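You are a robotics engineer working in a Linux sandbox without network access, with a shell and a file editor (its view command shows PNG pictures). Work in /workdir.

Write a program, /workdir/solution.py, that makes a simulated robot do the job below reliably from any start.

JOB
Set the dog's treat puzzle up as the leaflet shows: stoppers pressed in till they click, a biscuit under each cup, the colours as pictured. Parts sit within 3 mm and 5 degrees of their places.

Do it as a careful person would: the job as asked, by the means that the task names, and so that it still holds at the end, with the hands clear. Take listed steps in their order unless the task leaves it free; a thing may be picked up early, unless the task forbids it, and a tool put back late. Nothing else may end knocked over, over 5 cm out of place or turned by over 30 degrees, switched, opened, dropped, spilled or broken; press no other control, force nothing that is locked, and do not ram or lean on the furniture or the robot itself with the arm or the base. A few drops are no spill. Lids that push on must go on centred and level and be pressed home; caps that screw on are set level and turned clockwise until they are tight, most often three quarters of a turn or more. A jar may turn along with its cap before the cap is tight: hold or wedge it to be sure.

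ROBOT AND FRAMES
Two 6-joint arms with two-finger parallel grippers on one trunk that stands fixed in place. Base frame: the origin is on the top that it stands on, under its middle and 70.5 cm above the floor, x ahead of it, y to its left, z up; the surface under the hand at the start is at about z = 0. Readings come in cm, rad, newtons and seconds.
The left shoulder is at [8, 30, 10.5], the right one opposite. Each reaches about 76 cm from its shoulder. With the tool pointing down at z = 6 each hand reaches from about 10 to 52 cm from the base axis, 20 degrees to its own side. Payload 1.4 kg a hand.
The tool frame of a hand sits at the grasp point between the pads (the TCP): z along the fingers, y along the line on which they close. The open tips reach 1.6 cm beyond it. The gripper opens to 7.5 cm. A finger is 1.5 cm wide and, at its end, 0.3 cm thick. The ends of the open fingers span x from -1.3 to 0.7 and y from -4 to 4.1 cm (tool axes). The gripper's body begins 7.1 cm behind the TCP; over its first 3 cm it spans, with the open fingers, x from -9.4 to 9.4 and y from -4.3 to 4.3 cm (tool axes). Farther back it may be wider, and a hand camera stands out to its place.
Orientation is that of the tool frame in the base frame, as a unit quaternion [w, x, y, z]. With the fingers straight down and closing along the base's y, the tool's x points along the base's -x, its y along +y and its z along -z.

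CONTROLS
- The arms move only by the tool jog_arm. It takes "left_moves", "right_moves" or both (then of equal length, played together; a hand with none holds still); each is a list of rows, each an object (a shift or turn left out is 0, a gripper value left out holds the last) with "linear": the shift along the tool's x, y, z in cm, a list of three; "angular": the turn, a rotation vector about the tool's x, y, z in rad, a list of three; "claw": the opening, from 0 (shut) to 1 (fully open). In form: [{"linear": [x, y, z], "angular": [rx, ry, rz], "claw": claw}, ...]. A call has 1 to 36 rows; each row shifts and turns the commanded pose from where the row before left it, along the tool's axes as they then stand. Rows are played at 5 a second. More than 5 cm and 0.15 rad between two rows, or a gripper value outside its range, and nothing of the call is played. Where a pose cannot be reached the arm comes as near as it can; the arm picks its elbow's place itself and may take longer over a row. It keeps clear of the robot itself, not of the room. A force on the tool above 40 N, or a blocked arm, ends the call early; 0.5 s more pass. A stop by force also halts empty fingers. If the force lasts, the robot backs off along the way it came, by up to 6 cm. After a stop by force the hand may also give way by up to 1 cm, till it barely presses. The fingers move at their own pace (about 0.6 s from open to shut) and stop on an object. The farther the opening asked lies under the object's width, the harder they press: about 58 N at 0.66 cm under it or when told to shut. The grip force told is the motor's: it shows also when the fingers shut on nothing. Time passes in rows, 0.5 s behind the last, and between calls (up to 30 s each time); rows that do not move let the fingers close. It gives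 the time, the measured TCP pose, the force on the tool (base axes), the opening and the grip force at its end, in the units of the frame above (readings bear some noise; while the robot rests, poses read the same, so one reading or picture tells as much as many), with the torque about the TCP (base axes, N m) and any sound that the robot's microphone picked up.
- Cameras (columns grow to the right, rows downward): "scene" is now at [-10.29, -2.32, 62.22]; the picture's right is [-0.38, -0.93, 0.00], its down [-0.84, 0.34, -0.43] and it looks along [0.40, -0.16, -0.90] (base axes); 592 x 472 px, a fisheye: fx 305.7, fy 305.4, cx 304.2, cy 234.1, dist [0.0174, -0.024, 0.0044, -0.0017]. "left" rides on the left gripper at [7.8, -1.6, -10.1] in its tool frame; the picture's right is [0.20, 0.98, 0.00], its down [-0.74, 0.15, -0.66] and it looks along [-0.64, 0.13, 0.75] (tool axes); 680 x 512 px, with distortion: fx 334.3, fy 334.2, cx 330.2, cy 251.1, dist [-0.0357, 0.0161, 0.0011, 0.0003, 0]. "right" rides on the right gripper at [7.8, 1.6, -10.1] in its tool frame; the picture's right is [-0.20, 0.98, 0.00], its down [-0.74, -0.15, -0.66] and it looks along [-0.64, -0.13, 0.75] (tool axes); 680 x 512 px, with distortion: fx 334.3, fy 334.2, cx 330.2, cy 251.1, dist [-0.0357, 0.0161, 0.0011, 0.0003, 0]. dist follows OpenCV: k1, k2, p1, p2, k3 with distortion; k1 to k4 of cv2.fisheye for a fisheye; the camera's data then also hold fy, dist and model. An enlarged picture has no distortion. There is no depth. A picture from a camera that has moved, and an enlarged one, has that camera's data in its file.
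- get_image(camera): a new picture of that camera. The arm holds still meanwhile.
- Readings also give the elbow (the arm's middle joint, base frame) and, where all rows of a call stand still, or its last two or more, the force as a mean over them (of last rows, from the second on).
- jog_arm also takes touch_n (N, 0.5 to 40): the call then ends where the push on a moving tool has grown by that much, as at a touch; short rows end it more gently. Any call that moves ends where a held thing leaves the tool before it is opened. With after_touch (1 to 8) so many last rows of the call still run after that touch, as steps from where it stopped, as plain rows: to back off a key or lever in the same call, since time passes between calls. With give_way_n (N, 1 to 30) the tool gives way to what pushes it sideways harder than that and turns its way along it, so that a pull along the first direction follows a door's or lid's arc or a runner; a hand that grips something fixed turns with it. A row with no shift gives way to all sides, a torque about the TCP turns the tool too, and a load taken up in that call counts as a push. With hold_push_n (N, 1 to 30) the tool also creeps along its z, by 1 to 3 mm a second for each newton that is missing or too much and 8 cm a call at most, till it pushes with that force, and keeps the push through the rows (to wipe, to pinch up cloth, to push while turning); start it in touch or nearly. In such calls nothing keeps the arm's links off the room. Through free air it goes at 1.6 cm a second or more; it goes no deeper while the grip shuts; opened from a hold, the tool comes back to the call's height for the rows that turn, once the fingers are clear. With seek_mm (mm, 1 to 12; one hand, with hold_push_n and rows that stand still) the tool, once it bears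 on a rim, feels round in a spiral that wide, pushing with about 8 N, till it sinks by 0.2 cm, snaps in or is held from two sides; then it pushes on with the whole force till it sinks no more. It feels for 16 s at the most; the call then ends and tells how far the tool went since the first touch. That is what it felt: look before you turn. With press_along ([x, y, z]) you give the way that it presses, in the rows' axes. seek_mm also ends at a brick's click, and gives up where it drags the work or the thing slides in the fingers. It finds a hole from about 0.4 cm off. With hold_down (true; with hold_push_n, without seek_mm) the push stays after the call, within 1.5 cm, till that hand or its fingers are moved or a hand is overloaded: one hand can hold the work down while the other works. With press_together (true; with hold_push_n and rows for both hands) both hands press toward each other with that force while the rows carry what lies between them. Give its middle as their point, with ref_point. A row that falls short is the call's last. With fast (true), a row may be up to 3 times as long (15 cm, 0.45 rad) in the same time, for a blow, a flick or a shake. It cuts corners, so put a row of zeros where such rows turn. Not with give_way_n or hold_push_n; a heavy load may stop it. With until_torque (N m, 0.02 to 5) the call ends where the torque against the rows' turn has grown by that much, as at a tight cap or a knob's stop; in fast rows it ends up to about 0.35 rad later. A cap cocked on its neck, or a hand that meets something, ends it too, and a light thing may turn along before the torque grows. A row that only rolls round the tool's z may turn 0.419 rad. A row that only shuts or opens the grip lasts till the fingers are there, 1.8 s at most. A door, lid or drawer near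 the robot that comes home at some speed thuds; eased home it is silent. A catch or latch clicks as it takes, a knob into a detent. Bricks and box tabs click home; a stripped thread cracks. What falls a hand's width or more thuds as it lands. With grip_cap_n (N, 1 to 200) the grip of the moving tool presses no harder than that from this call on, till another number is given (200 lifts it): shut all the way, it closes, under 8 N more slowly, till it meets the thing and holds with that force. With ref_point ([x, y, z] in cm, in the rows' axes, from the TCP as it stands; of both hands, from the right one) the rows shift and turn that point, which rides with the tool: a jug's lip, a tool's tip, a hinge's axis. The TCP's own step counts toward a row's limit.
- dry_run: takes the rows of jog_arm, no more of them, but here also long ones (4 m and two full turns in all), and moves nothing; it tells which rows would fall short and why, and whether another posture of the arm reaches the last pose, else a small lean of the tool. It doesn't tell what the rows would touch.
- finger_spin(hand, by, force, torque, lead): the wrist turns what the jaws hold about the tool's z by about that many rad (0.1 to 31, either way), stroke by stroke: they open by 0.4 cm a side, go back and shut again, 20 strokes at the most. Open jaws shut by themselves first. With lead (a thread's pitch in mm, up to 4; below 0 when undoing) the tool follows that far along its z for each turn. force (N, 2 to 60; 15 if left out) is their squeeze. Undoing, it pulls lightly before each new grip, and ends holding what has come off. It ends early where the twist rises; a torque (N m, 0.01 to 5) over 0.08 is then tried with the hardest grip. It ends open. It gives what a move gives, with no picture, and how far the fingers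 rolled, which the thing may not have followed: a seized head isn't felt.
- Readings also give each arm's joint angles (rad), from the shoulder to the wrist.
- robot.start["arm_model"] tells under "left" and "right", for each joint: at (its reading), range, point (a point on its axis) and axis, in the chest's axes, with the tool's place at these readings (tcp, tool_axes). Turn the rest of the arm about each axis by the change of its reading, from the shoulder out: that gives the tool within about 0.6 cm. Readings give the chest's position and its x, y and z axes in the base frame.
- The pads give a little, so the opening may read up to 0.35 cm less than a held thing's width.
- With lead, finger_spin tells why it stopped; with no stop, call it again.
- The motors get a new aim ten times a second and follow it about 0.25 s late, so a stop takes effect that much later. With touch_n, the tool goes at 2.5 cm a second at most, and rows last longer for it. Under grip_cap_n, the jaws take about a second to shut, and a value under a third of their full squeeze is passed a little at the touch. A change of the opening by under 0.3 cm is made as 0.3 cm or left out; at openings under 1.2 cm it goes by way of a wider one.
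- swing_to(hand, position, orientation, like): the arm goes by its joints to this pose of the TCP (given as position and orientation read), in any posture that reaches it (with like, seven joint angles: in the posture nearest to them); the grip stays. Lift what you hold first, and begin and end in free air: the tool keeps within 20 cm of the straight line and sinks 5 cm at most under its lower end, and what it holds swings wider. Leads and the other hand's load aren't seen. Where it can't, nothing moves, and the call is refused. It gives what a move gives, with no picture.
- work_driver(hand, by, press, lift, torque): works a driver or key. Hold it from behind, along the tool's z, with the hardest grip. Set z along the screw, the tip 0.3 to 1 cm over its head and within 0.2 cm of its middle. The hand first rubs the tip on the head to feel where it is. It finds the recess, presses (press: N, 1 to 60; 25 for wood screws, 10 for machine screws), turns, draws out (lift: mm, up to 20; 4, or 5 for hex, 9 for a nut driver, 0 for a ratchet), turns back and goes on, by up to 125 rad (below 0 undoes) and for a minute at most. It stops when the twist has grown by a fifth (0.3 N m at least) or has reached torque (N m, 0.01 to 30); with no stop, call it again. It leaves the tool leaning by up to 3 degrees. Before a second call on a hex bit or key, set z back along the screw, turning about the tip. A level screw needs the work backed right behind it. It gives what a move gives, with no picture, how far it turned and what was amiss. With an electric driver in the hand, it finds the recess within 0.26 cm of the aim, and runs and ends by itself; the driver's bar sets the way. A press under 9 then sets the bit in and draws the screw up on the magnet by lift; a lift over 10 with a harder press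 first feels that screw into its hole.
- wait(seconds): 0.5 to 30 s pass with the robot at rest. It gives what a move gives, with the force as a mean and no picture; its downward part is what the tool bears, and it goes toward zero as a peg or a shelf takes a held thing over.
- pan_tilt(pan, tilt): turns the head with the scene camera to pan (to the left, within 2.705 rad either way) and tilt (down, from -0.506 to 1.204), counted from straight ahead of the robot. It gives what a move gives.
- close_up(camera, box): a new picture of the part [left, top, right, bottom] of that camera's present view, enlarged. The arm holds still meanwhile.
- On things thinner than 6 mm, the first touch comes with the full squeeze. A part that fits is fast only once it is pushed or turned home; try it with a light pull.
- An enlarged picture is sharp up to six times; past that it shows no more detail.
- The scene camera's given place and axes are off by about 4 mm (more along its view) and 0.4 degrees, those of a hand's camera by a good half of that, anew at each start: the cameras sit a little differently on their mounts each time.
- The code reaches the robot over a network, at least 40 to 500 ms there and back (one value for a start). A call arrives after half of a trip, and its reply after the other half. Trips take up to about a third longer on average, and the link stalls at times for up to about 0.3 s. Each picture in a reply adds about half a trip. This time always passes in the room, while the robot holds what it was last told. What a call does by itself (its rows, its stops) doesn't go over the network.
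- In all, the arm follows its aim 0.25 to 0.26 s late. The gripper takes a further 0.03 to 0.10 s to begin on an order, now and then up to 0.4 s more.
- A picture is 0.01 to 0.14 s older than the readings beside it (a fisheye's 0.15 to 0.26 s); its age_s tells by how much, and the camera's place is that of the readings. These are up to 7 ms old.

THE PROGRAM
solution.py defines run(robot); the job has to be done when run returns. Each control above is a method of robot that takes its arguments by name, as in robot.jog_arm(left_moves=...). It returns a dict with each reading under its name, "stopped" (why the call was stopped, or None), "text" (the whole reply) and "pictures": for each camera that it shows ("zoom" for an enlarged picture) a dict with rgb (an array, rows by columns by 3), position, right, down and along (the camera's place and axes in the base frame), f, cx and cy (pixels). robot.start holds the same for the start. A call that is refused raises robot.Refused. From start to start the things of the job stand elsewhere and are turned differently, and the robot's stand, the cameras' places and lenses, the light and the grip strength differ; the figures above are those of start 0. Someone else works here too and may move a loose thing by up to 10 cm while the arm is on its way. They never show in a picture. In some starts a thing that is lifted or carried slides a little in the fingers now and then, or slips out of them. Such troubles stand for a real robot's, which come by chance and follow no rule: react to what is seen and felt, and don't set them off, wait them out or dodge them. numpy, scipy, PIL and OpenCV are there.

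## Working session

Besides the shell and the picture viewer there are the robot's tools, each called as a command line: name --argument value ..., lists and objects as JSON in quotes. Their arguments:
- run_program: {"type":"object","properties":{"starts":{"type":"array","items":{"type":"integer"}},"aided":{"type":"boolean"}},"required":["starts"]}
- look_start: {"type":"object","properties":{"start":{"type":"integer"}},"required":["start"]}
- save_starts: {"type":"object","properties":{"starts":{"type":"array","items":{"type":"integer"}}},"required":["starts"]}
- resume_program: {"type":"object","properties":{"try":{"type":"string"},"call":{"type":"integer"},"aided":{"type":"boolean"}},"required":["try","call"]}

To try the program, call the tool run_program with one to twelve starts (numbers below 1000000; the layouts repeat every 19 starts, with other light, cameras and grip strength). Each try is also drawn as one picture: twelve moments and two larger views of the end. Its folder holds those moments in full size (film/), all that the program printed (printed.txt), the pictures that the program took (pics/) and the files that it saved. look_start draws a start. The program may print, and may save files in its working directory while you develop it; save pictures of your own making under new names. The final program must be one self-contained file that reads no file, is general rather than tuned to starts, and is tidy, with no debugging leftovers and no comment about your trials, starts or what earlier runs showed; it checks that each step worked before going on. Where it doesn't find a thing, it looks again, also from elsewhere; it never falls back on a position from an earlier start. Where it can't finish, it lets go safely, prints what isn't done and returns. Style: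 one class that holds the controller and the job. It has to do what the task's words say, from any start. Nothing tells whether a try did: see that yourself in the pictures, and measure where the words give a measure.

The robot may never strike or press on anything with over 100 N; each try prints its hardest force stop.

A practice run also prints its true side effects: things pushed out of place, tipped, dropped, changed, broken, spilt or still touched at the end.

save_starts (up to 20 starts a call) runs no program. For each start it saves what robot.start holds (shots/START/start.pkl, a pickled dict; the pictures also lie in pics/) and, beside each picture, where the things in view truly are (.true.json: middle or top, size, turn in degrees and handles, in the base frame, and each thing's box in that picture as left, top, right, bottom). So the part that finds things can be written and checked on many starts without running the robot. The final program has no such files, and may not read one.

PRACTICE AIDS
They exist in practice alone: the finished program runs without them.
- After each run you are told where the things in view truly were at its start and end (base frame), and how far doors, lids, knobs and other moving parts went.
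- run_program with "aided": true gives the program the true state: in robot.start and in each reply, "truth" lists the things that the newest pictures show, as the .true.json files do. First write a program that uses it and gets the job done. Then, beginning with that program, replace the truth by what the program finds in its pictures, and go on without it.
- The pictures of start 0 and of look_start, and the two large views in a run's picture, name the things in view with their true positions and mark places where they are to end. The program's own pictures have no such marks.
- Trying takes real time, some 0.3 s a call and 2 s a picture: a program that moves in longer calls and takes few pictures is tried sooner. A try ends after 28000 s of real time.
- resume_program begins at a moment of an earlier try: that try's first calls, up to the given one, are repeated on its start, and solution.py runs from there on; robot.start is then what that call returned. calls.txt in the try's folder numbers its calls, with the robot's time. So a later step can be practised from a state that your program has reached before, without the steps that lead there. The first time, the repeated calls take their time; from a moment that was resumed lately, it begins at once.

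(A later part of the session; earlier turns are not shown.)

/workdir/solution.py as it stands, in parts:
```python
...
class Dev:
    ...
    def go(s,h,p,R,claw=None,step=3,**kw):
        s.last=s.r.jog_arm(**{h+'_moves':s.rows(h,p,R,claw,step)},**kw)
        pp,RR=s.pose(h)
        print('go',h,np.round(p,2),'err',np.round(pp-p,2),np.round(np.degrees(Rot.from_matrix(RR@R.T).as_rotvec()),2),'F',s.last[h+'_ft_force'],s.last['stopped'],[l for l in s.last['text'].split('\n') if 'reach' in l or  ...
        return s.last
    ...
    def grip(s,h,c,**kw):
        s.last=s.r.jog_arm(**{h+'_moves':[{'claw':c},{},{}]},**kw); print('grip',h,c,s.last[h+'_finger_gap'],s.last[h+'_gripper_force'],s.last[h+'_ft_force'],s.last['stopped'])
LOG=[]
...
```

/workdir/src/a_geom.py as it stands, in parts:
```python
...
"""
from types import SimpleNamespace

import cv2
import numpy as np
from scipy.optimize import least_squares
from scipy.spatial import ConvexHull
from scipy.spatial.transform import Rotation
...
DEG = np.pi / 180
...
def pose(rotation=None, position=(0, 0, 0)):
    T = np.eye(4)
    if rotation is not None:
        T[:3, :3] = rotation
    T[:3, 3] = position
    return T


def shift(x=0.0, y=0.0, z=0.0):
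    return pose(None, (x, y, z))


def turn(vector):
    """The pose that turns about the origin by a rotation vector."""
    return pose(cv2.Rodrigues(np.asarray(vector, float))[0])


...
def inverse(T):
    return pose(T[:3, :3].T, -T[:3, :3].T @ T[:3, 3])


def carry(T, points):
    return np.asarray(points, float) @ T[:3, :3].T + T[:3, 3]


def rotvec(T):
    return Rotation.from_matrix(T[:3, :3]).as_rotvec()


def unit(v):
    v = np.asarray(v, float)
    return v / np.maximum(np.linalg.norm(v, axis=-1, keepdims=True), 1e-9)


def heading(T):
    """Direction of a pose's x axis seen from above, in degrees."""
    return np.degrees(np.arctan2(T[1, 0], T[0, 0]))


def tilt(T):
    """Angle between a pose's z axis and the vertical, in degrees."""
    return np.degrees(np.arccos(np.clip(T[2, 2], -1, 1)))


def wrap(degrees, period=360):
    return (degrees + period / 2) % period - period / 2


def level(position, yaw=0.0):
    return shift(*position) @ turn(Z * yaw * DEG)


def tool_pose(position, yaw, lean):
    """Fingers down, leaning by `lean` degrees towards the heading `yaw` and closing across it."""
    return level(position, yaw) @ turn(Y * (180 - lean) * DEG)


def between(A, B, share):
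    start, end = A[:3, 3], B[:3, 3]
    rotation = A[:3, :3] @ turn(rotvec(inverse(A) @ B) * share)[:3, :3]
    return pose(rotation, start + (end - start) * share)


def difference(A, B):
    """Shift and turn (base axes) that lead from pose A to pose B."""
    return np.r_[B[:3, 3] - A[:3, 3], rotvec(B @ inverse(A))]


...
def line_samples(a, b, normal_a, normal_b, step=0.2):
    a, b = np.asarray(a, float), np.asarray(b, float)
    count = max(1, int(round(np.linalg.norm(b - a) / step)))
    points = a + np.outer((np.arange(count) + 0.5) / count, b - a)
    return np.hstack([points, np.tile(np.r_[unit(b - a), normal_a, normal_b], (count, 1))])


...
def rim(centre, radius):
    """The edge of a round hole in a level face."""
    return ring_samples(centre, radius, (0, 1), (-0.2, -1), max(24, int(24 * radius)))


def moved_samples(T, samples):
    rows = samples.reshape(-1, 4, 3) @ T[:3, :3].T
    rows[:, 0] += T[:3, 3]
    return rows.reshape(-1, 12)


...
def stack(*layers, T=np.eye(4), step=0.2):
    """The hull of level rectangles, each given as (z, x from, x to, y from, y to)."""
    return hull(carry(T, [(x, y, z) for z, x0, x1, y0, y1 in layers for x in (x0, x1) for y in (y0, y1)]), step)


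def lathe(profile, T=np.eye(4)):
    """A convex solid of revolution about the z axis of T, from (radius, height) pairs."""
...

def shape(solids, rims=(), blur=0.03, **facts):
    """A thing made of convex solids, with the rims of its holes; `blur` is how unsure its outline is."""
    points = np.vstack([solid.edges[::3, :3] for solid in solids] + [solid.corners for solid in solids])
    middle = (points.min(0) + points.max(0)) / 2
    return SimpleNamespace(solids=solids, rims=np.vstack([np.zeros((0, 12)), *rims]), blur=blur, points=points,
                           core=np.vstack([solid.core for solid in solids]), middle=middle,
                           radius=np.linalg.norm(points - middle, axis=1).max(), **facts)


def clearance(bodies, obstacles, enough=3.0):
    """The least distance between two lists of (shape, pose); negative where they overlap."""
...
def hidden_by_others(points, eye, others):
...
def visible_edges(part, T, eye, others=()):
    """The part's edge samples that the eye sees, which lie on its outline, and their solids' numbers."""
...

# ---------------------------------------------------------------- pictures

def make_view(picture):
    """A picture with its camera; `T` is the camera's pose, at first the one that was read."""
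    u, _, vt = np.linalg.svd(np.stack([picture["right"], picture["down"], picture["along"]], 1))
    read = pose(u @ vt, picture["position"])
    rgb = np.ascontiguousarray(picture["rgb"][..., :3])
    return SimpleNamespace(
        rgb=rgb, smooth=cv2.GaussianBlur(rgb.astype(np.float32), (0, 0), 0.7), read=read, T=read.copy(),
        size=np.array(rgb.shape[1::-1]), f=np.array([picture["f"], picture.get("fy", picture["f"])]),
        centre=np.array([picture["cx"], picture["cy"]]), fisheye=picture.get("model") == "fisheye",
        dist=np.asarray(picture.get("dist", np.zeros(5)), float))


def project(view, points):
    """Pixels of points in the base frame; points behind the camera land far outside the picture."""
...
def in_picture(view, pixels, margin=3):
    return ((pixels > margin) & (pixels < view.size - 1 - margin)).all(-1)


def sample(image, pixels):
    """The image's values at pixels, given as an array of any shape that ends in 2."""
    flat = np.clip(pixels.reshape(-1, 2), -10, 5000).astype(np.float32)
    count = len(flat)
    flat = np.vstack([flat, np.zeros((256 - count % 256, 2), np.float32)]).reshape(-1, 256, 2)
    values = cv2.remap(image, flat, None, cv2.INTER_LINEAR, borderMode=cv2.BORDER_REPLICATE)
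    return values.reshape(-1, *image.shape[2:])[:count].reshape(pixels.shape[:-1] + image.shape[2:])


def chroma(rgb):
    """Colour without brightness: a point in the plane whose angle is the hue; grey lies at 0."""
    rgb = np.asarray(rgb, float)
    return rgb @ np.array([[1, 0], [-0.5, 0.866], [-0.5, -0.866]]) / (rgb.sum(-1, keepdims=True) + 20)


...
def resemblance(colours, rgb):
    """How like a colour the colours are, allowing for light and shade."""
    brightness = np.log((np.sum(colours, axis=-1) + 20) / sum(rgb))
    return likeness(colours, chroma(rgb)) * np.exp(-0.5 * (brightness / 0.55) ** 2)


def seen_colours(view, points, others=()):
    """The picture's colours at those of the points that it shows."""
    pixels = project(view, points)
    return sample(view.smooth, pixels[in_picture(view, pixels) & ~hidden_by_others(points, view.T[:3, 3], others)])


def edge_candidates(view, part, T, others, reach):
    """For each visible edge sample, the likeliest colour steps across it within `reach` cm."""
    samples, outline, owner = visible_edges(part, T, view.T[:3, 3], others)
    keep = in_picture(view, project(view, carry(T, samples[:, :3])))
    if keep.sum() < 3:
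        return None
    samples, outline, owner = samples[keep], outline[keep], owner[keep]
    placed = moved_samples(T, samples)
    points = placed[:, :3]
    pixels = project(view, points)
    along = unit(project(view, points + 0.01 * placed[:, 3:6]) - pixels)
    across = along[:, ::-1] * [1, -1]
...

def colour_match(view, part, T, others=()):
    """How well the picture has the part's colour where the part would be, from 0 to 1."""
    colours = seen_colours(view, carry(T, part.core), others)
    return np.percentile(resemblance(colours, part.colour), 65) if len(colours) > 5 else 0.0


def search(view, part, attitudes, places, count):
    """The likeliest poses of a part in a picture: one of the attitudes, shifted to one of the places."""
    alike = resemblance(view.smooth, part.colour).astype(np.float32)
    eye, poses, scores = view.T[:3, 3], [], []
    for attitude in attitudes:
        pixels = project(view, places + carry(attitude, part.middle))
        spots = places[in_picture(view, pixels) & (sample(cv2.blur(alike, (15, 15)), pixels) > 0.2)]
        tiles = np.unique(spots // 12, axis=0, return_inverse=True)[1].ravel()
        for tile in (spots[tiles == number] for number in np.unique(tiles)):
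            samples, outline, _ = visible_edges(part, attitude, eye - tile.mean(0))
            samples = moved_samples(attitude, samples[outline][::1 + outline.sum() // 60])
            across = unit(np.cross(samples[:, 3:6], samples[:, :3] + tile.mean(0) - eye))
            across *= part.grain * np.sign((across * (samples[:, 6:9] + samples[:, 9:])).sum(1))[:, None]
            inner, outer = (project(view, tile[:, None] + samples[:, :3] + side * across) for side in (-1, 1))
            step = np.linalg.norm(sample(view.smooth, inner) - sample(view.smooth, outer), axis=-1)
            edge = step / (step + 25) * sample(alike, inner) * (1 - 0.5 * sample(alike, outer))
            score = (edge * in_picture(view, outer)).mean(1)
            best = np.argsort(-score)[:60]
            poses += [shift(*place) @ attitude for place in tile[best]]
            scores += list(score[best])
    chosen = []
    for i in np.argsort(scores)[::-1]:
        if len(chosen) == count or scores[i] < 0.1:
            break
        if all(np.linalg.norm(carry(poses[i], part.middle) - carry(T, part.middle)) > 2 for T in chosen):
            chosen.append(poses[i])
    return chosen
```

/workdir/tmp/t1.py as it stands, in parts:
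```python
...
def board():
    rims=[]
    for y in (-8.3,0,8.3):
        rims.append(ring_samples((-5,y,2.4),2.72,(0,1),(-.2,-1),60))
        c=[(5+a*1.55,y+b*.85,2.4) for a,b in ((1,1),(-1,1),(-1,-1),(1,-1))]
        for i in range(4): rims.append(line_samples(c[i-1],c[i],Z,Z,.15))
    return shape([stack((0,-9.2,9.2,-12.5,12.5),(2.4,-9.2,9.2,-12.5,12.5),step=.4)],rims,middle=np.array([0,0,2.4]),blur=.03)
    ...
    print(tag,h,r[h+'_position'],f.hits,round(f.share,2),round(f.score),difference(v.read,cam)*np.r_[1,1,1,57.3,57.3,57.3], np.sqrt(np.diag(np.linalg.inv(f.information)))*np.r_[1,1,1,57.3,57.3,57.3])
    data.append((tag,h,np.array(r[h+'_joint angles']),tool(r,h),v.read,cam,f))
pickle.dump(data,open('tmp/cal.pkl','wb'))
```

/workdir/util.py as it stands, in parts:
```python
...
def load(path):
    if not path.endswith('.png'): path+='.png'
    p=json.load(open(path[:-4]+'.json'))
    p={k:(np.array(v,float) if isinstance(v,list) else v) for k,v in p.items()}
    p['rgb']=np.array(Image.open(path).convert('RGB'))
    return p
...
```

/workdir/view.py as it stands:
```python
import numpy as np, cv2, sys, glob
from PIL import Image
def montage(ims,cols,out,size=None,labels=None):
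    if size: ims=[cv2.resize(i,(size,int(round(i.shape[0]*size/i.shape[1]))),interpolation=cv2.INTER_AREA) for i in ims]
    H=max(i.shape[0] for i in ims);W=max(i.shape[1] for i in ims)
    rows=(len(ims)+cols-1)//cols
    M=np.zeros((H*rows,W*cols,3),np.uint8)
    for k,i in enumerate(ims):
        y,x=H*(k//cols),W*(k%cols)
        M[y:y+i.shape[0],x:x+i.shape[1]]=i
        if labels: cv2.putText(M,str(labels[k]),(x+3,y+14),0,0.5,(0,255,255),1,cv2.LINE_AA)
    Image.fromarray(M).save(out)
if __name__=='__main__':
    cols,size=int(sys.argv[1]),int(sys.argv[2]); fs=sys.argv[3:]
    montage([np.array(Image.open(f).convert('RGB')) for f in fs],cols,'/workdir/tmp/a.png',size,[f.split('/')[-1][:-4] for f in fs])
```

View /workdir/tmp/a.png

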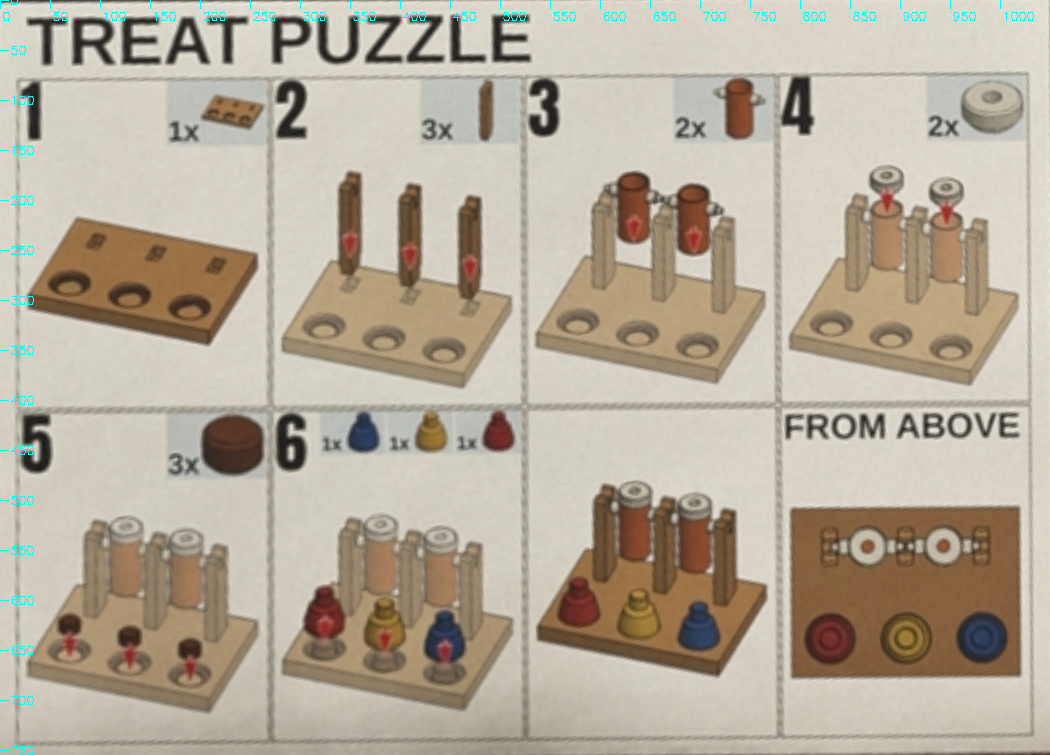

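```bash
cd /workdir && python3 - <<'E'
s=open('/workdir/src/a_geom.py').read()
a=s.index('def colour_match(')
s=s[:a]+'''def colour_match(view, part, T, others=()):
    """How well the picture has the part's colour where its bulk would be, from 0 to 1."""
    core = np.vstack([solid.core for solid, colour in zip(part.solids, part.colours) if colour == part.colours[0]])
    colours = seen_colours(view, carry(T, core), others)
    return np.percentile(resemblance(colours, part.colours[0]), 65) if len(colours) > 5 else 0.0


def search(view, part, attitudes, places, count):
    """The likeliest poses of a part in a picture: one of the attitudes, shifted to one of the places."""
    palette = list(dict.fromkeys(part.colours))
    alike = np.dstack([resemblance(view.smooth, colour) for colour in palette]).astype(np.float32)
    likely = cv2.blur(alike[..., 0], (15, 15))
    eye, poses, scores = view.T[:3, 3], [], []
    for attitude in attitudes:
        pixels = project(view, places + carry(attitude, part.middle))
        spots = places[in_picture(view, pixels) & (sample(likely, pixels) > 0.2)]
        tiles = np.unique(spots // 12, axis=0, return_inverse=True)[1].ravel()
        for tile in (spots[tiles == number] for number in np.unique(tiles)):
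            samples, outline, owner = visible_edges(part, attitude, eye - tile.mean(0))
            some = np.flatnonzero(outline)[::1 + outline.sum() // 60]
            samples = moved_samples(attitude, samples[some])
            across = unit(np.cross(samples[:, 3:6], samples[:, :3] + tile.mean(0) - eye))
            across *= part.grain * np.sign((across * (samples[:, 6:9] + samples[:, 9:])).sum(1))[:, None]
            inner, outer = (project(view, tile[:, None] + samples[:, :3] + side * across) for side in (-1, 1))
            own = np.s_[:, np.arange(len(some)), np.array([palette.index(part.colours[i]) for i in owner[some]], int)]
            step = np.linalg.norm(sample(view.smooth, inner) - sample(view.smooth, outer), axis=-1)
            edge = step / (step + 25) * sample(alike, inner)[own] * (1 - 0.5 * sample(alike, outer)[own])
            score = (edge * in_picture(view, outer)).sum(1) / max(len(some), 1)
            best = np.argsort(-score)[:60]
            poses += [shift(*place) @ attitude for place in tile[best]]
            scores += list(score[best])
    chosen = []
    for i in np.argsort(scores)[::-1]:
        if len(chosen) == count or scores[i] < 0.1:
            break
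        if all(np.linalg.norm(carry(poses[i], part.middle) - carry(T, part.middle)) > 2 for T in chosen):
            chosen.append(poses[i])
    return chosen
'''
s=s.replace('''def shape(solids, rims=(), blur=0.03, **facts):
    """A thing made of convex solids, with the rims of its holes; `blur` is how unsure its outline is."""''','''def shape(solids, colours=(), rims=(), blur=0.03, **facts):
    """A thing made of convex solids, with the rims of its holes; `blur` is how unsure its outline is."""''')
s=s.replace('''    return SimpleNamespace(solids=solids, rims=np.vstack([np.zeros((0, 12)), *rims]), blur=blur, points=points,
                           core=np.vstack([solid.core for solid in solids]), middle=middle,
                           radius=np.linalg.norm(points - middle, axis=1).max(), **facts)''','''    return SimpleNamespace(solids=solids, colours=colours, rims=np.vstack([np.zeros((0, 12)), *rims]), blur=blur,
                           points=points, middle=middle, radius=np.linalg.norm(points - middle, axis=1).max(), **facts)''')
s=s.replace('''def make_view(picture):
    """A picture with its camera; `T` is the camera's pose, at first the one that was read."""
    u, _, vt = np.linalg.svd(np.stack([picture["right"], picture["down"], picture["along"]], 1))
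    read = pose(u @ vt, picture["position"])
    rgb = np.ascontiguousarray(picture["rgb"][..., :3])
    return SimpleNamespace(
        rgb=rgb, smooth=cv2.GaussianBlur(rgb.astype(np.float32), (0, 0), 0.7), read=read, T=read.copy(),''','''def make_view(picture):
    """A picture with its camera; `T` is the camera's pose."""
    rgb = np.ascontiguousarray(picture["rgb"][..., :3], np.float32)
    return SimpleNamespace(
        smooth=cv2.GaussianBlur(rgb, (0, 0), 0.7), hiders=[],
        T=from_axes([picture["right"], picture["down"], picture["along"]], picture["position"]),''')
s=s.replace('''def shift(x=0.0''','''def from_axes(axes, position):
    u, _, vt = np.linalg.svd(np.transpose(axes))
    return pose(u @ vt, position)


def shift(x=0.0''')
s=s.replace("""    return values.reshape(-1, *image.shape[2:])[:count].reshape(pixels.shape[:-1] + image.shape[2:])""","""    return values.reshape(-1, *image.shape[2:])[:count].reshape(pixels.shape[:-1] + image.shape[2:])""")
s=s.replace('''    return sample(view.smooth, pixels[in_picture(view, pixels) & ~hidden_by_others(points, view.T[:3, 3], others)])''','''    hidden = hidden_by_others(points, view.T[:3, 3], [*others, *view.hiders])
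    return sample(view.smooth, pixels[in_picture(view, pixels) & ~hidden])''')
s=s.replace("visible_edges(part, T, view.T[:3, 3], others)\n    keep","visible_edges(part, T, view.T[:3, 3], [*others, *view.hiders])\n    keep")
s=s.replace("from types import SimpleNamespace\n","from itertools import permutations\nfrom types import SimpleNamespace\n").replace("from scipy.optimize import least_squares\n","")
open('/workdir/src/a_geom.py','w').write(s)
E
cat > src/b_parts.py <<'E'


# ---------------------------------------------------------------- the puzzle's parts
# The board's x axis points from its wells to its mortises. A part's origin is the middle of its underside.

WOOD, WHITE = (205, 165, 105), (225, 224, 220)
BOARD_TOP, TRAY_FLOOR = 2.4, 0.4
COLUMNS = (8.3, 0.0, -8.3)
MORTISES = [shift(5, y, 0.9) for y in COLUMNS]
CRADLES = [shift(5, y, 6.49) for y in (4.15, -4.15)]
WELLS = [shift(-5, y, 1.9) for y in COLUMNS]
MOUTH = shift(z=7.85)
PAD = np.array([-0.3, 0, 0.9])


def upright_solids(T=np.eye(4)):
    solids = [[(1.5, -2, 2, -0.8, 0.8), (11.85, -2, 2, -0.8, 0.8)],
              [(0, -1.37, 1.37, -0.67, 0.67), (0.13, -1.5, 1.5, -0.8, 0.8), (1.5, -1.5, 1.5, -0.8, 0.8)]]
    prong = (11.85, 0.47, 2), (13.4, 0.47, 2), (13.8, 0.685, 2), (14.2, 0.9, 1.6)
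    solids += [[(z, side * inner, side * outer, -0.8, 0.8) for z, inner, outer in prong] for side in (-1, 1)]
    return [stack(*layers, T=T) for layers in solids]


def pin_solids(side):
    T = shift(z=6.66) @ turn(X * side * 90 * DEG)
    return [lathe([(0.8, 1.9), (0.8, 3.08), (0.66, 3.22)], T), lathe([(0.4, 3.22), (0.4, 3.86), (0.26, 4)], T)]


def board_rims():
    corners = np.array([(1.55, 0.85), (-1.55, 0.85), (-1.55, -0.85), (1.55, -0.85)])
    for y in COLUMNS:
        yield rim((-5, y, BOARD_TOP), 2.72)
        for a, b in zip(corners, np.roll(corners, 1, axis=0)):
            inward = np.r_[-0.2 * unit(a + b), -1]
            yield line_samples(np.r_[a + (5, y), BOARD_TOP], np.r_[b + (5, y), BOARD_TOP], Z, inward, 0.15)


def grasps(*kinds):
    """Ways to hold a part, from (turn about it, height of the pads, its width there, dislike)."""
    return [SimpleNamespace(T=tool_pose(Z * height, yaw, lean) @ shift(*-PAD), width=width,
                            cost=dislike + ((lean - 22) / 12) ** 2)
            for yaw, height, width, dislike in kinds for lean in (15, 22, 29, 36, 43)]


def part(name, solids, colours, rims=(), **facts):
    """A loose part. `period` is the turn after which it looks the same, `force` the grip on it,
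    `entry` the height above its seat at which it can first touch and `play` its tolerance there."""
    return shape(solids, colours, rims, name=name, grain=0.3, **facts)


def cup(name, colour):
    solids = [lathe([(2.5, 0), (2.61, 0.11), (2.61, 0.8), (2.0, 3.4), (1.2, 3.9)]),
              lathe([(1.2, 3.9), (1.2, 5.5), (1.0, 5.7)])]
    return part(name, solids, [colour] * 2, period=15, grasps=grasps((0, 5.0, 2.4, 0)),
                force=18, entry=0.5, play=0.1, hover=3.5)


SLAB = stack((0, -9.2, 9.2, -12.5, 12.5), (BOARD_TOP, -9.2, 9.2, -12.5, 12.5), step=0.4)
BOARD = shape([SLAB], [(235, 195, 130)], board_rims(), name="board", grain=0.5)
FRAME = shape([SLAB] + [solid for seat in MORTISES for solid in upright_solids(seat)], [WOOD] * 13, board_rims(),
              name="board")
LEAFLET = shape([stack((0, 0, 19, -21, 21), (26.4, 14.5, 14.6, -21, 21), step=0.8)], [(185, 183, 175)],
                name="leaflet", grain=0.8)
PICTURED_WELLS = [(2.2, y, 4.05) for y in (-12.2, -15.3, -18.3)]
UPRIGHT = part("upright", upright_solids(), [WOOD] * 4, period=180, grasps=grasps((0, 9.5, 1.6, 0), (90, 10.5, 4.0, 6)),
               force=55, entry=1.5, play=0.1, hover=3.5)
BOTTLE = part("bottle", [lathe([(1.92, 0), (2.1, 0.18), (2.1, 8.5)]), *pin_solids(1), *pin_solids(-1)],
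              [(205, 122, 52)] + [WHITE] * 4, [rim(Z * 8.5, 1.74)], period=180,
              grasps=grasps((90, 7.3, 4.2, 0), (60, 7.5, 4.2, 0), (120, 7.5, 4.2, 0), (0, 8.45, 4.2, 3)),
              force=25, entry=2.75, play=0.12, hover=5.0)
STOPPER = part("stopper", [lathe([(2.16, 0.65), (2.16, 1.76), (1.96, 1.96)]), lathe([(1.58, 0), (1.7, 0.18), (1.7, 0.65)])],
               [WHITE] * 2, [rim(Z * 1.96, 0.7)], period=15, grasps=grasps((0, 1.6, 4.3, 0)),
               force=50, entry=0.65, play=0.1, hover=2.8)
BISCUIT = part("biscuit", [lathe([(1.2, 0), (1.45, 0.25), (1.45, 1.55), (1.2, 1.8)])], [(135, 88, 58)], period=15,
               grasps=grasps((0, 1.45, 2.9, 0)), force=6, entry=0.5, play=0.12, hover=2.5)
CUPS = [cup("red cup", (180, 60, 50)), cup("yellow cup", (215, 185, 70)), cup("blue cup", (60, 100, 165))]
KIT = [UPRIGHT] * 3 + [BOTTLE] * 2 + [STOPPER] * 2 + [BISCUIT] * 3 + CUPS


def table_places(x_range, y_range, z, step):
    return np.stack(np.meshgrid(np.arange(*x_range, step), np.arange(*y_range, step), [z]), -1).reshape(-1, 3)
E
cat > src/c_arm.py <<'E'


# ---------------------------------------------------------------- the arms
# Joint angles `q` are the true ones: the readings plus the offsets that calibration finds.

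def gripper(gap, side):
    """The hand in its tool frame: fingers, their carriage, the body, the wrist and the camera."""
    solids = []
    for finger in (-1, 1):
        tip, knee, root = [(z, x, 0.58, finger * gap / 2, finger * (gap / 2 + thickness))
                           for z, x, thickness in ((1.51, -0.62, 0.28), (-0.85, -2.47, 0.65), (-5.5, -6.87, 2.6))]
        solids += [stack(tip, knee, step=0.1), stack(knee, root)]
    half, y = max(4.5, gap / 2 + 3), -1.7 * side
    blocks = [(-5.5, -9, -9.6, 0.65, -half, half), (-9, -15, -7.3, -1.5, -2.9, 2.9), (-15, -22, -9, 1, -4, 4),
              (-9.3, -12.7, 6.9, 10.3, y - 1.5, y + 1.5)]
    solids += [stack((z0, *outline), (z1, *outline), step=0.5) for z0, z1, *outline in blocks]
    return shape(solids[:-1], blur=0.25), shape(solids)


def make_arm(start, name):
    model = start["arm_model"][name]
    chest = from_axes(start["chest axes"], start["chest position"])
    moving = np.linalg.norm(model["axis"], axis=1) > 0.5
    axes = unit(np.array(model["axis"])[moving]) @ chest[:3, :3].T
    points = carry(chest, np.array(model["point"])[moving])
    at = np.array(model["at"])[moving]
    arm = SimpleNamespace(name=name, side=1 if name == "left" else -1, moving=moving, axes=axes, points=points, at=at,
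                          limits=np.array(model["range"])[moving].T, offsets=np.zeros(6), q=at,
                          home=chest @ from_axes(model["tool_axes"], model["tcp"]), held=None, parked=False)
    arm.read_mount = arm.mount = inverse(read_tool(start, name)) @ make_view(start["pictures"][name]).T
    return arm


def read_tool(reply, name):
    rotation = Rotation.from_quat(np.roll(reply[name + "_orientation"], -1))
    return pose(rotation.as_matrix(), reply[name + "_position"])


def forward(arm, q):
    """The tool's pose at these joint angles, and its Jacobian."""
    T, axes, points = np.eye(4), np.zeros((6, 3)), np.zeros((6, 3))
    for i, angle in enumerate(q - arm.at):
        axes[i], points[i] = T[:3, :3] @ arm.axes[i], carry(T, arm.points[i])
        rotation = cv2.Rodrigues(arm.axes[i] * angle)[0]
        T = T @ pose(rotation, arm.points[i] - rotation @ arm.points[i])
    T = T @ arm.home
    return T, np.hstack([np.cross(axes, T[:3, 3] - points), axes]).T


def tool_at(arm, q=None):
    return forward(arm, arm.q if q is None else q)[0]


def bearing(arm, point):
    """The direction from the arm's base to a point, in degrees."""
    return np.degrees(np.arctan2(point[1] - arm.points[0, 1], point[0] - arm.points[0, 0]))


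def solve(arm, T, q=None, margin=0.01):
    """Joint angles for a tool pose; at a joint's limit the orientation gives way, not the position."""
    if q is None:
        swing = (bearing(arm, T[:3, 3]) - bearing(arm, arm.home[:3, 3])) * DEG * arm.axes[0, 2]
        q = np.r_[arm.at[0] + swing, arm.at[1:]]
    low, high = arm.limits + arm.offsets + [[margin], [-margin]]
    weights = np.array([1, 1, 1, 5, 5, 5])
    for _ in range(30):
        now, jacobian = forward(arm, q)
        error, jacobian = difference(now, T) * weights, jacobian * weights[:, None]
        for _ in range(2):
            step = np.linalg.solve(jacobian.T @ jacobian + 0.05 * np.eye(6), jacobian.T @ error)
            jacobian = jacobian * ~((q <= low) & (step < 0) | (q >= high) & (step > 0))
        q = np.clip(q + step / max(1, np.abs(step).max() / 0.5), low, high)
        if np.abs(step).max() < 2e-5:
            break
    return q


def reaches(arm, T, q):
    error = difference(tool_at(arm, q), T)
    return np.linalg.norm(error[:3]) < 0.1 and np.linalg.norm(error[3:]) < 0.5 * DEG


def steps_between(A, B, length, angle):
    error = difference(A, B)
    count = int(np.ceil(max(np.linalg.norm(error[:3]) / length, np.linalg.norm(error[3:]) / angle, 1e-6)))
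    return [between(A, B, (i + 1) / count) for i in range(count)]


def glide(arm, q, T, pace=2.0):
    """The joint path that takes the tool from q straight to T."""
    path = [q]
    for waypoint in steps_between(tool_at(arm, q), T, pace, 0.08):
        path.append(solve(arm, waypoint, path[-1]))
    return path


def sweep(start, end):
    """The joint path that eases from one set of angles to another."""
    count = 2 + int(np.abs(end - start).max() / 0.06)
    return [start + (end - start) * share for share in 0.5 - 0.5 * np.cos(np.linspace(0, np.pi, count))]


def rows_along(arm, path):
    """Rows for jog_arm that follow a joint path."""
    poses = [tool_at(arm, path[0] - arm.offsets)]
    for q in path[1:]:
        poses += steps_between(poses[-1], tool_at(arm, q - arm.offsets), 4.5, 0.14)
    steps = [inverse(a) @ b for a, b in zip(poses, poses[1:])]
    return [{"linear": step[:3, 3].tolist(), "angular": rotvec(step).tolist()} for step in steps]


def post(x, y, radius, height):
    return shape([lathe([(radius, 0), (radius, height)])]), shift(x, y)


ROBOT = [post(6, 30, 5.5, 25), post(6, -30, 5.5, 25), post(3, 0, 4.5, 50)]
E
cat > src/d_job.py <<'E'


# ---------------------------------------------------------------- the job

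SEEN, FOUND = 0.33, 0.42


class TreatPuzzle:
    """Moves the arms, keeps track of the parts and builds the puzzle.

    A step that goes wrong raises RuntimeError; `fit_in` then looks again and repeats it.
    """

    def __init__(self, robot):
        self.robot = robot
        self.arms = [make_arm(robot.start, name) for name in ("left", "right")]
        self.board = self.leaflet = None
        self.loose, self.placed = [], []
        self.note(robot.start)

    # ------------------------------------------------------------ what stands where

    def things(self, *without):
        """Everything known that stands or is held, as (shape, pose)."""
        items = [self.board, self.leaflet, *self.loose, *self.placed]
        return [(item.kind, self.pose_of(item)) for item in items if item and all(item is not w for w in without)]

    def pose_of(self, item):
        return self.board.T @ item.seat if hasattr(item, "seat") else item.T

    def missing(self):
        kinds = list(KIT)
        for item in self.loose + self.placed + [arm.held for arm in self.arms if arm.held]:
            del kinds[next(i for i, kind in enumerate(kinds) if kind is item.kind)]
        return kinds

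    def room(self, arm, tool, hand, obstacles):
        """The free distance round a hand and what it holds."""
        bodies = [(hand, tool)] + ([(arm.held.kind, tool @ arm.held.grip)] if arm.held else [])
        lowest = min(carry(T, body.points)[:, 2].min() for body, T in bodies)
        return clearance(bodies, obstacles + ROBOT), lowest

    # ------------------------------------------------------------ moving

    def note(self, reply):
        for arm in self.arms:
            joints = np.array(reply[arm.name + "_joint angles"])[arm.moving]
            self.note_pose(arm, read_tool(reply, arm.name), joints)
            arm.gap, arm.force = reply[arm.name + "_finger_gap"], np.array(reply[arm.name + "_ft_force"])
            arm.outline, arm.hand = gripper(round(arm.gap, 1), arm.side)

    @staticmethod
    def note_pose(arm, read, joints):
        for _ in range(2):
            now, jacobian = forward(arm, joints)
            joints = joints + np.linalg.lstsq(jacobian, difference(now, read), rcond=1e-4)[0]
        arm.q = joints + arm.offsets

    def jog(self, arm, rows, **options):
        """Plays rows and returns the last reply; it ends early where the robot stops."""
        arm.parked = False
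        for first in range(0, len(rows), 36):
            reply = self.robot.jog_arm(**{arm.name + "_moves": rows[first:first + 36]}, **options)
            self.note(reply)
            if reply["stopped"] or "out of reach" in reply["text"]:
                break
        return reply

    def move(self, arm, target, tolerance=0.3, pace=1.5, **options):
        """Moves the tool straight to a pose and tells whether nothing stopped it."""
        for _ in range(3):
            path = glide(arm, arm.q, target, pace)
            if self.jog(arm, rows_along(arm, path), **options)["stopped"]:
                return False
            if np.linalg.norm(difference(tool_at(arm), tool_at(arm, path[-1]))[:3]) < tolerance:
                break
        return True

    def travel(self, arm, target, gap=None):
        """Lifts the hand as far as needed to pass over everything, and brings it down to a pose."""
        start, goal, obstacles = tool_at(arm), solve(arm, target), self.things()
        floor = 17 if self.missing() else 2.5
        hand = gripper(max(arm.gap, gap or 0), arm.side)[1]
        best = None
        for height in range(6, 36, 3):
            up, down = (glide(arm, q, shift(z=max(0, height - T[2, 3])) @ T) for q, T in ((arm.q, start), (goal, target)))
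            across = sweep(up[-1], down[-1])
            rooms = np.array([self.room(arm, tool_at(arm, q), hand, obstacles) for q in across[::2] + across[-1:]])
            spare = min(rooms[:, 0].min() - 1.8, rooms[:, 1].min() - floor)
            if best is None or spare > best[0] + 0.1:
                best = spare, up + across + down[::-1]
            if spare >= 0:
                break
        rows = rows_along(arm, best[1])
        if gap is not None:
            rows[len(rows) // 2]["claw"] = gap / 7.5
        reply = self.jog(arm, rows)
        if reply["stopped"] or np.linalg.norm(difference(tool_at(arm), tool_at(arm, goal))[:3]) > 3:
            raise RuntimeError(f"the {arm.name} arm was stopped on its way")

    def set_gap(self, arm, gap, **options):
        self.jog(arm, [{"claw": min(gap / 7.5, 1.0)}, {}, {}], **options)

    def park(self, arm):
        if not arm.parked:
            yaw = 70 * arm.side
            self.travel(arm, tool_pose(arm.points[0] * [1, 1, 0] + carry(level((0, 0, 0), yaw), (23, 0, 22)), yaw, 24))
            arm.parked = True

    def use(self, arm):
        for other in self.arms:
            if other is not arm:
                self.park(other)

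    def rise(self, arm):
        """Lifts a hand out from among the things, leaning it back only as it comes clear."""
        tool = tool_at(arm)
        yaw = bearing(arm, tool[:3, 3])
        position = tool[:3, 3] + carry(level((0, 0, 0), yaw), 0.8 * X)
        self.move(arm, shift(*(np.r_[position[:2], 22] - tool[:3, 3])) @ tool, tolerance=2)

    # ------------------------------------------------------------ seeing

    def look(self, arm):
        view = make_view(self.robot.get_image(camera=arm.name)["pictures"][arm.name])
        self.note_pose(arm, view.T @ inverse(arm.read_mount), arm.q - arm.offsets)
        view.T, view.hiders = tool_at(arm) @ arm.mount, [(arm.outline, tool_at(arm))]
        return view

    def overview(self, point, width):
        """An enlarged picture from the head of the stretch of table round a point."""
        camera = make_view(self.robot.start["pictures"]["scene"])
        sight = np.asarray(point) - camera.T[:3, 3]
        down = np.arctan2(-sight[2], np.hypot(sight[0], sight[1]))
        self.note(self.robot.pan_tilt(pan=float(np.arctan2(sight[1], sight[0])), tilt=float(min(down, 1.2))))
        half = camera.f[0] * np.arctan(width / 2 / np.linalg.norm(sight))
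        box = np.r_[np.maximum(camera.centre - half, 0), np.minimum(camera.centre + half, camera.size)]
        return make_view(self.robot.close_up(camera="scene", box=box.astype(int).tolist())["pictures"]["zoom"])

    def look_at(self, arm, point):
        """Takes a picture of a point on the table from as near as is safe."""
        self.use(arm)
        for distance in (13, 17, 21, 25):
            target = tool_pose(point, bearing(arm, point), 18) @ shift(z=-distance)
            room, lowest = self.room(arm, tool_at(arm, solve(arm, target)), arm.hand, self.things())
            if room > 2.5 and (lowest > 17 or point is self.board_middle()):
                break
        self.travel(arm, target)
        return self.look(arm)

    def detect(self, view, kind, attitudes, places, count, others, threshold=FOUND, spread=(1, 1, 0.25, 0.4, 0.4, 10)):
        """Up to `count` poses at which the picture clearly shows a thing of this kind."""
        fits = []
        for guess in search(view, kind, attitudes, places, count + 4):
            if clearance([(kind, guess)], others, 0) > -1:
                fits.append(fit([view], kind, guess, spread, 2.5 * kind.grain, others))
        poses = []
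        for result in sorted(fits, key=lambda r: -r.share):
            free = clearance([(kind, result.T)], others + [(kind, T) for T in poses], 0) > -0.6
            if free and len(poses) < count and self.shows(view, kind, result, others, threshold):
                poses.append(result.T)
        return poses

    @staticmethod
    def shows(view, kind, result, others, threshold=SEEN):
        return result.share > threshold and result.length > 1.5 * kind.radius and colour_match(view, kind, result.T, others) > 0.5

    def spot(self, view, kind, count, x_range=(10, 48), y_range=(-66, 50), threshold=FOUND):
        attitudes = [level((0, 0, 0), yaw) for yaw in (range(-90, 90, 10) if kind.period == 180 else [0])]
        places = table_places(x_range, y_range, TRAY_FLOOR, 1.3 * kind.grain)
        spread = 1, 1, 0.25, 0.4, 0.4, 10 if kind.period == 180 else 0.1
        return self.detect(view, kind, attitudes, places, count, self.things(), threshold, spread)

    def find_fixed(self, kind, points, width, yaws):
        """Finds the board or the leaflet with the head's camera."""
        for point in points:
            view = self.overview(point, width)
            places = table_places((10, 60), (-45, 45), 0, 1.3 * kind.grain)
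            attitudes = [level((0, 0, 0), yaw) for yaw in yaws]
            for T in self.detect(view, kind, attitudes, places, 1, [], FOUND, (2, 2, 0.003, 0.01, 0.01, 5)):
                return SimpleNamespace(kind=kind, T=T), view
        raise RuntimeError(f"the {kind.name} is nowhere to be seen")

    def read_leaflet(self):
        """The cups in the order of the wells, as the leaflet's view from above has them."""
        self.leaflet, view = self.find_fixed(LEAFLET, [(50, 15, 10), (50, -10, 10), (45, 30, 10)], 62, range(-30, 31, 3))
        patch = table_places((-0.3, 0.31), (-0.6, 0.61), 0, 0.15) @ [[1, 0, 1.8], [0, 1, 0], [0, 0, 1]]
        colours = [seen_colours(view, carry(self.leaflet.T, patch + well)) for well in PICTURED_WELLS]
        hues = [unit(np.median(chroma(disc), axis=0)) for disc in colours]
        matches = [([hue @ unit(chroma(kind.colours[0])) for hue, kind in zip(hues, order)], order) for order in permutations(CUPS)]
        match, order = max(matches, key=lambda m: sum(m[0]))
        if min(match) < np.cos(25 * DEG):
            raise RuntimeError("the leaflet's colours cannot be read")
        return order

    def board_middle(self):
        return carry(self.board.T, Z * BOARD_TOP)

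    def collect(self, view):
        for kind in {kind.name: kind for kind in self.missing()}.values():
            count = sum(other is kind for other in self.missing())
            self.loose += [SimpleNamespace(kind=kind, T=T) for T in self.spot(view, kind, count)]

    def survey(self, hands=True):
        """Finds all loose parts anew, from one viewpoint after another till none is missing."""
        for arm in self.arms:
            self.park(arm)
        self.loose = []
        for point in (29, 22, 2), (29, -42, 5), (29, -10, 2):
            if self.missing():
                self.collect(self.overview(point, 46))
        left, right = self.arms
        for arm, point in (right, (30, -44, 0)), (left, (29, 24, 0)), (right, (28, -56, 0)), (right, (30, -30, 0)), (left, (30, 8, 0)):
            if hands and self.missing():
                self.collect(self.look_at(arm, np.array(point, float)))

    def calibrate(self, arm):
        """Finds the camera's place from the fingers, and the joints' offsets from a view of the board."""
        self.use(arm)
        point = self.board_middle()
        self.travel(arm, tool_pose(point, bearing(arm, point), 18) @ shift(z=-13))
        view = self.look(arm)
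        hiders, view.hiders = view.hiders, []
        fingers = fit([view], arm.outline, tool_at(arm), (0.2, 0.2, 0.2, 0.1, 0.1, 0.1), 0.7, pivot=np.eye(4))
        arm.mount = inverse(fingers.T) @ view.T
        view.T, view.hiders = tool_at(arm) @ arm.mount, hiders
        best = None
        wrist = inverse(self.board.T) @ tool_at(arm) @ shift(z=-12)
        for turn_ in [np.array(v) * 3.5 * DEG for v in np.ndindex(3, 3, 3)]:
            start = self.board.T @ wrist @ turn(turn_ - 3.5 * DEG) @ inverse(wrist)
            result = fit([view], BOARD, self.board.T, (1, 1, 1, 4, 4, 4), 1.2, start=start, pivot=wrist)
            if best is None or result.share > best.share:
                best = result
        if not self.shows(view, BOARD, best, [], FOUND):
            raise RuntimeError("the board is not where it was")
        true = self.board.T @ inverse(best.T) @ tool_at(arm)
        q = solve(arm, true, arm.q, margin=-1)
        arm.offsets, arm.q = arm.offsets + q - arm.q, q

    def track(self, view, item, reach):
        """Measures a loose part again; if it has been moved, looks round its old place."""
        kind, others = item.kind, self.things(item)
        spread = 1, 1, 0.5, 0.7, 0.7, 6 if kind.period == 180 else 0.1
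        result = fit([view], kind, item.T, spread, reach, others)
        if self.shows(view, kind, result, others, FOUND):
            item.T = result.T
            return
        self.loose = [other for other in self.loose if other is not item]
        x, y = item.T[:2, 3]
        for item.T in self.spot(view, kind, 1, (x - 12, x + 12), (y - 12, y + 12), SEEN):
            self.loose.append(item)
            return
        raise RuntimeError(f"the {kind.name} is not where it was")

    def measure_held(self, arm, view, reach):
        item, tool = arm.held, tool_at(arm)
        others = self.things()
        result = fit([view], item.kind, tool @ item.taken, (0.6, 0.08, 0.6, 1, 8, 0.7), reach, others,
                     start=tool @ item.grip, pivot=inverse(item.taken))
        if not self.shows(view, item.kind, result, others):
            raise RuntimeError(f"the {item.kind.name} is not seen in the fingers")
        item.grip = inverse(tool) @ result.T
        return result.T

    def measure_seat(self, view, kind, seat, hiders, reach):
        """Where the seat is now, from the board and the parts that it holds."""
        uprights = [item for item in self.placed if item.kind is UPRIGHT]
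        framed = len(uprights) == len(MORTISES)
        others = self.things(self.board, *(uprights if framed else ())) + hiders
        model = FRAME if framed else BOARD
        result = fit([view], model, self.board.T, (0.5, 0.5, 0.3, 0.3, 0.3, 1.5), reach, others)
        if kind is STOPPER:
            bottle = min((item for item in self.placed if item.kind is BOTTLE), key=lambda item: abs(item.seat[1, 3] - seat[1, 3]))
            others = self.things(bottle) + hiders
            result = fit([view], BOTTLE, result.T @ bottle.seat, (0.2, 0.3, 0.2, 0.7, 4, 1), reach, others, pivot=shift(z=6.66))
            if not self.shows(view, BOTTLE, result, others):
                raise RuntimeError("the bottle is not where it was")
            return result.T @ inverse(bottle.seat) @ seat
        if not self.shows(view, model, result, others):
            raise RuntimeError("the board is not where it was")
        self.board.T = result.T
        return result.T @ seat

    # ------------------------------------------------------------ planning

    def best_turn(self, arm, kind, T, grip, hand, lift, obstacles):
        """The cost and the turn, of those that leave a part at T as it is, that suit the arm best."""
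        options = []
        for yaw in range(0, 360, kind.period):
            twist = turn(Z * yaw * DEG)
            tool = T @ twist @ grip
            if abs(wrap(heading(tool) + 180 - bearing(arm, tool[:3, 3]))) < 115:
                q = solve(arm, tool, margin=0.07)
                raised = shift(z=lift) @ tool
                if reaches(arm, tool, q) and reaches(arm, raised, solve(arm, raised, q, margin=0.04)):
                    cost = ((q[4] - np.pi / 2) / 0.6) ** 2 + q[5] ** 2
                    if kind is STOPPER and lift > 2:
                        cost += 6 * (tool[:3, 1] @ self.board.T[:3, 1]) ** 2
                    options.append((cost, twist))
        best = np.inf, None
        for cost, twist in sorted(options, key=lambda option: option[0]):
            if cost < best[0]:
                tool = T @ twist @ grip
                room = clearance([(hand, tool)], obstacles + ROBOT, 1.5)
                if room > 0.1 and carry(tool, hand.points)[:, 2].min() > 0.3:
                    best = min(best, (cost + 5 * (1.5 - room) ** 2, twist), key=lambda option: option[0])
        return best

    def plan(self, item, seat):
        """The arm and the grasp with which a part can both be taken and be put in its seat."""
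        kind, best = item.kind, (np.inf, None, None)
        for arm in sorted(self.arms, key=lambda arm: abs(arm.points[0, 1] - item.T[1, 3])):
            for grasp in sorted(kind.grasps, key=lambda grasp: grasp.cost):
                if grasp.cost < best[0]:
                    put, _ = self.best_turn(arm, kind, self.board.T @ seat, grasp.T, gripper(grasp.width + 0.8, arm.side)[1], kind.hover, self.things(item))
                if grasp.cost + put < best[0]:
                    take, twist = self.best_turn(arm, kind, item.T, grasp.T, gripper(grasp.width + 2, arm.side)[1], 1, self.things(item))
                    if grasp.cost + put + take < best[0]:
                        best = grasp.cost + put + take, arm, SimpleNamespace(T=twist @ grasp.T, width=grasp.width)
        if best[1] is None:
            raise RuntimeError(f"neither arm can bring the {kind.name} to its place")
        return best[1:]

    # ------------------------------------------------------------ handling

    def standoff(self, kind, T, tool):
        """The pose, drawn back along the fingers, at which their tips are well above the part."""
        top = carry(T, kind.points)[:, 2].max()
        return tool @ shift(z=-(top + 4.5 - tool[2, 3]) / max(-tool[2, 2], 0.6))

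    def take(self, item, seat):
        kind = item.kind
        arm, grasp = self.plan(item, seat)
        self.use(arm)
        for _ in range(4):
            planned = item.T
            self.travel(arm, self.standoff(kind, item.T, item.T @ grasp.T), grasp.width + 2)
            self.track(self.look(arm), item, 1.2)
            error = difference(planned, item.T)
            if np.linalg.norm(error[:3]) < 2 and np.linalg.norm(error[3:]) < 12 * DEG:
                break
            arm, grasp = self.plan(item, seat)
            self.use(arm)
        self.move(arm, self.standoff(kind, item.T, item.T @ grasp.T), 0.4)
        self.move(arm, item.T @ grasp.T @ shift(z=-1.8), touch_n=12)
        before = item.T
        self.track(self.look(arm), item, 0.5)
        if np.linalg.norm(difference(before, item.T)[:3]) > 1:
            raise RuntimeError(f"the {kind.name} has moved")
        self.move(arm, item.T @ grasp.T, 0.15, touch_n=10)
        self.set_gap(arm, 0, grip_cap_n=kind.force)
        if abs(arm.gap - grasp.width) > 0.6:
            raise RuntimeError(f"the fingers missed the {kind.name}")
        self.loose = [other for other in self.loose if other is not item]
        grip = inverse(tool_at(arm)) @ item.T
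        item.taken = item.grip = shift(y=-carry(grip, carry(grasp.T, PAD))[1]) @ grip
        item.width, arm.held = grasp.width, item
        self.move(arm, shift(z=3) @ tool_at(arm), 1.0, pace=1.0)
        self.check_grip(arm)
        self.measure_held(arm, self.look(arm), 0.6)
        return arm

    def check_grip(self, arm):
        if arm.gap < arm.held.width - 0.8:
            name, arm.held = arm.held.kind.name, None
            raise RuntimeError(f"the {name} has slipped out of the fingers")

    def measure(self, arm, seat, reach):
        """The poses of the held part and of its seat, from one picture."""
        self.check_grip(arm)
        view = self.look(arm)
        held = self.measure_held(arm, view, reach)
        return held, self.measure_seat(view, arm.held.kind, seat, [(arm.held.kind, held)], reach)

    def bring(self, arm, goal, height, **options):
        return self.move(arm, shift(z=height) @ goal @ inverse(arm.held.grip), **options)

    def align(self, arm, seat, height):
        """Brings the held part to `height` straight above its seat and returns the seat's pose."""
        for _ in range(7):
            held, goal = self.measure(arm, seat, 0.6)
            error = difference(held, goal)
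            if np.hypot(error[0], error[1]) < arm.held.kind.play and np.linalg.norm(error[3:]) < 1.5 * DEG and abs(error[2] + height) < 0.5:
                break
            self.bring(arm, goal, height, tolerance=0.08)
        return goal

    def put(self, arm, seat):
        item, kind = arm.held, arm.held.kind
        hand = gripper(item.width + 0.8, arm.side)[1]
        _, twist = self.best_turn(arm, kind, self.board.T @ seat, inverse(item.grip), hand, kind.hover, self.things())
        if twist is None:
            raise RuntimeError(f"the {kind.name} has turned in the fingers")
        seat = seat @ twist
        self.travel(arm, shift(z=kind.hover) @ self.board.T @ seat @ inverse(item.grip))
        for attempt in range(4):
            goal = self.align(arm, seat, kind.entry + 0.5)
            self.bring(arm, goal, -0.15, tolerance=0.5, pace=0.4, touch_n=6)
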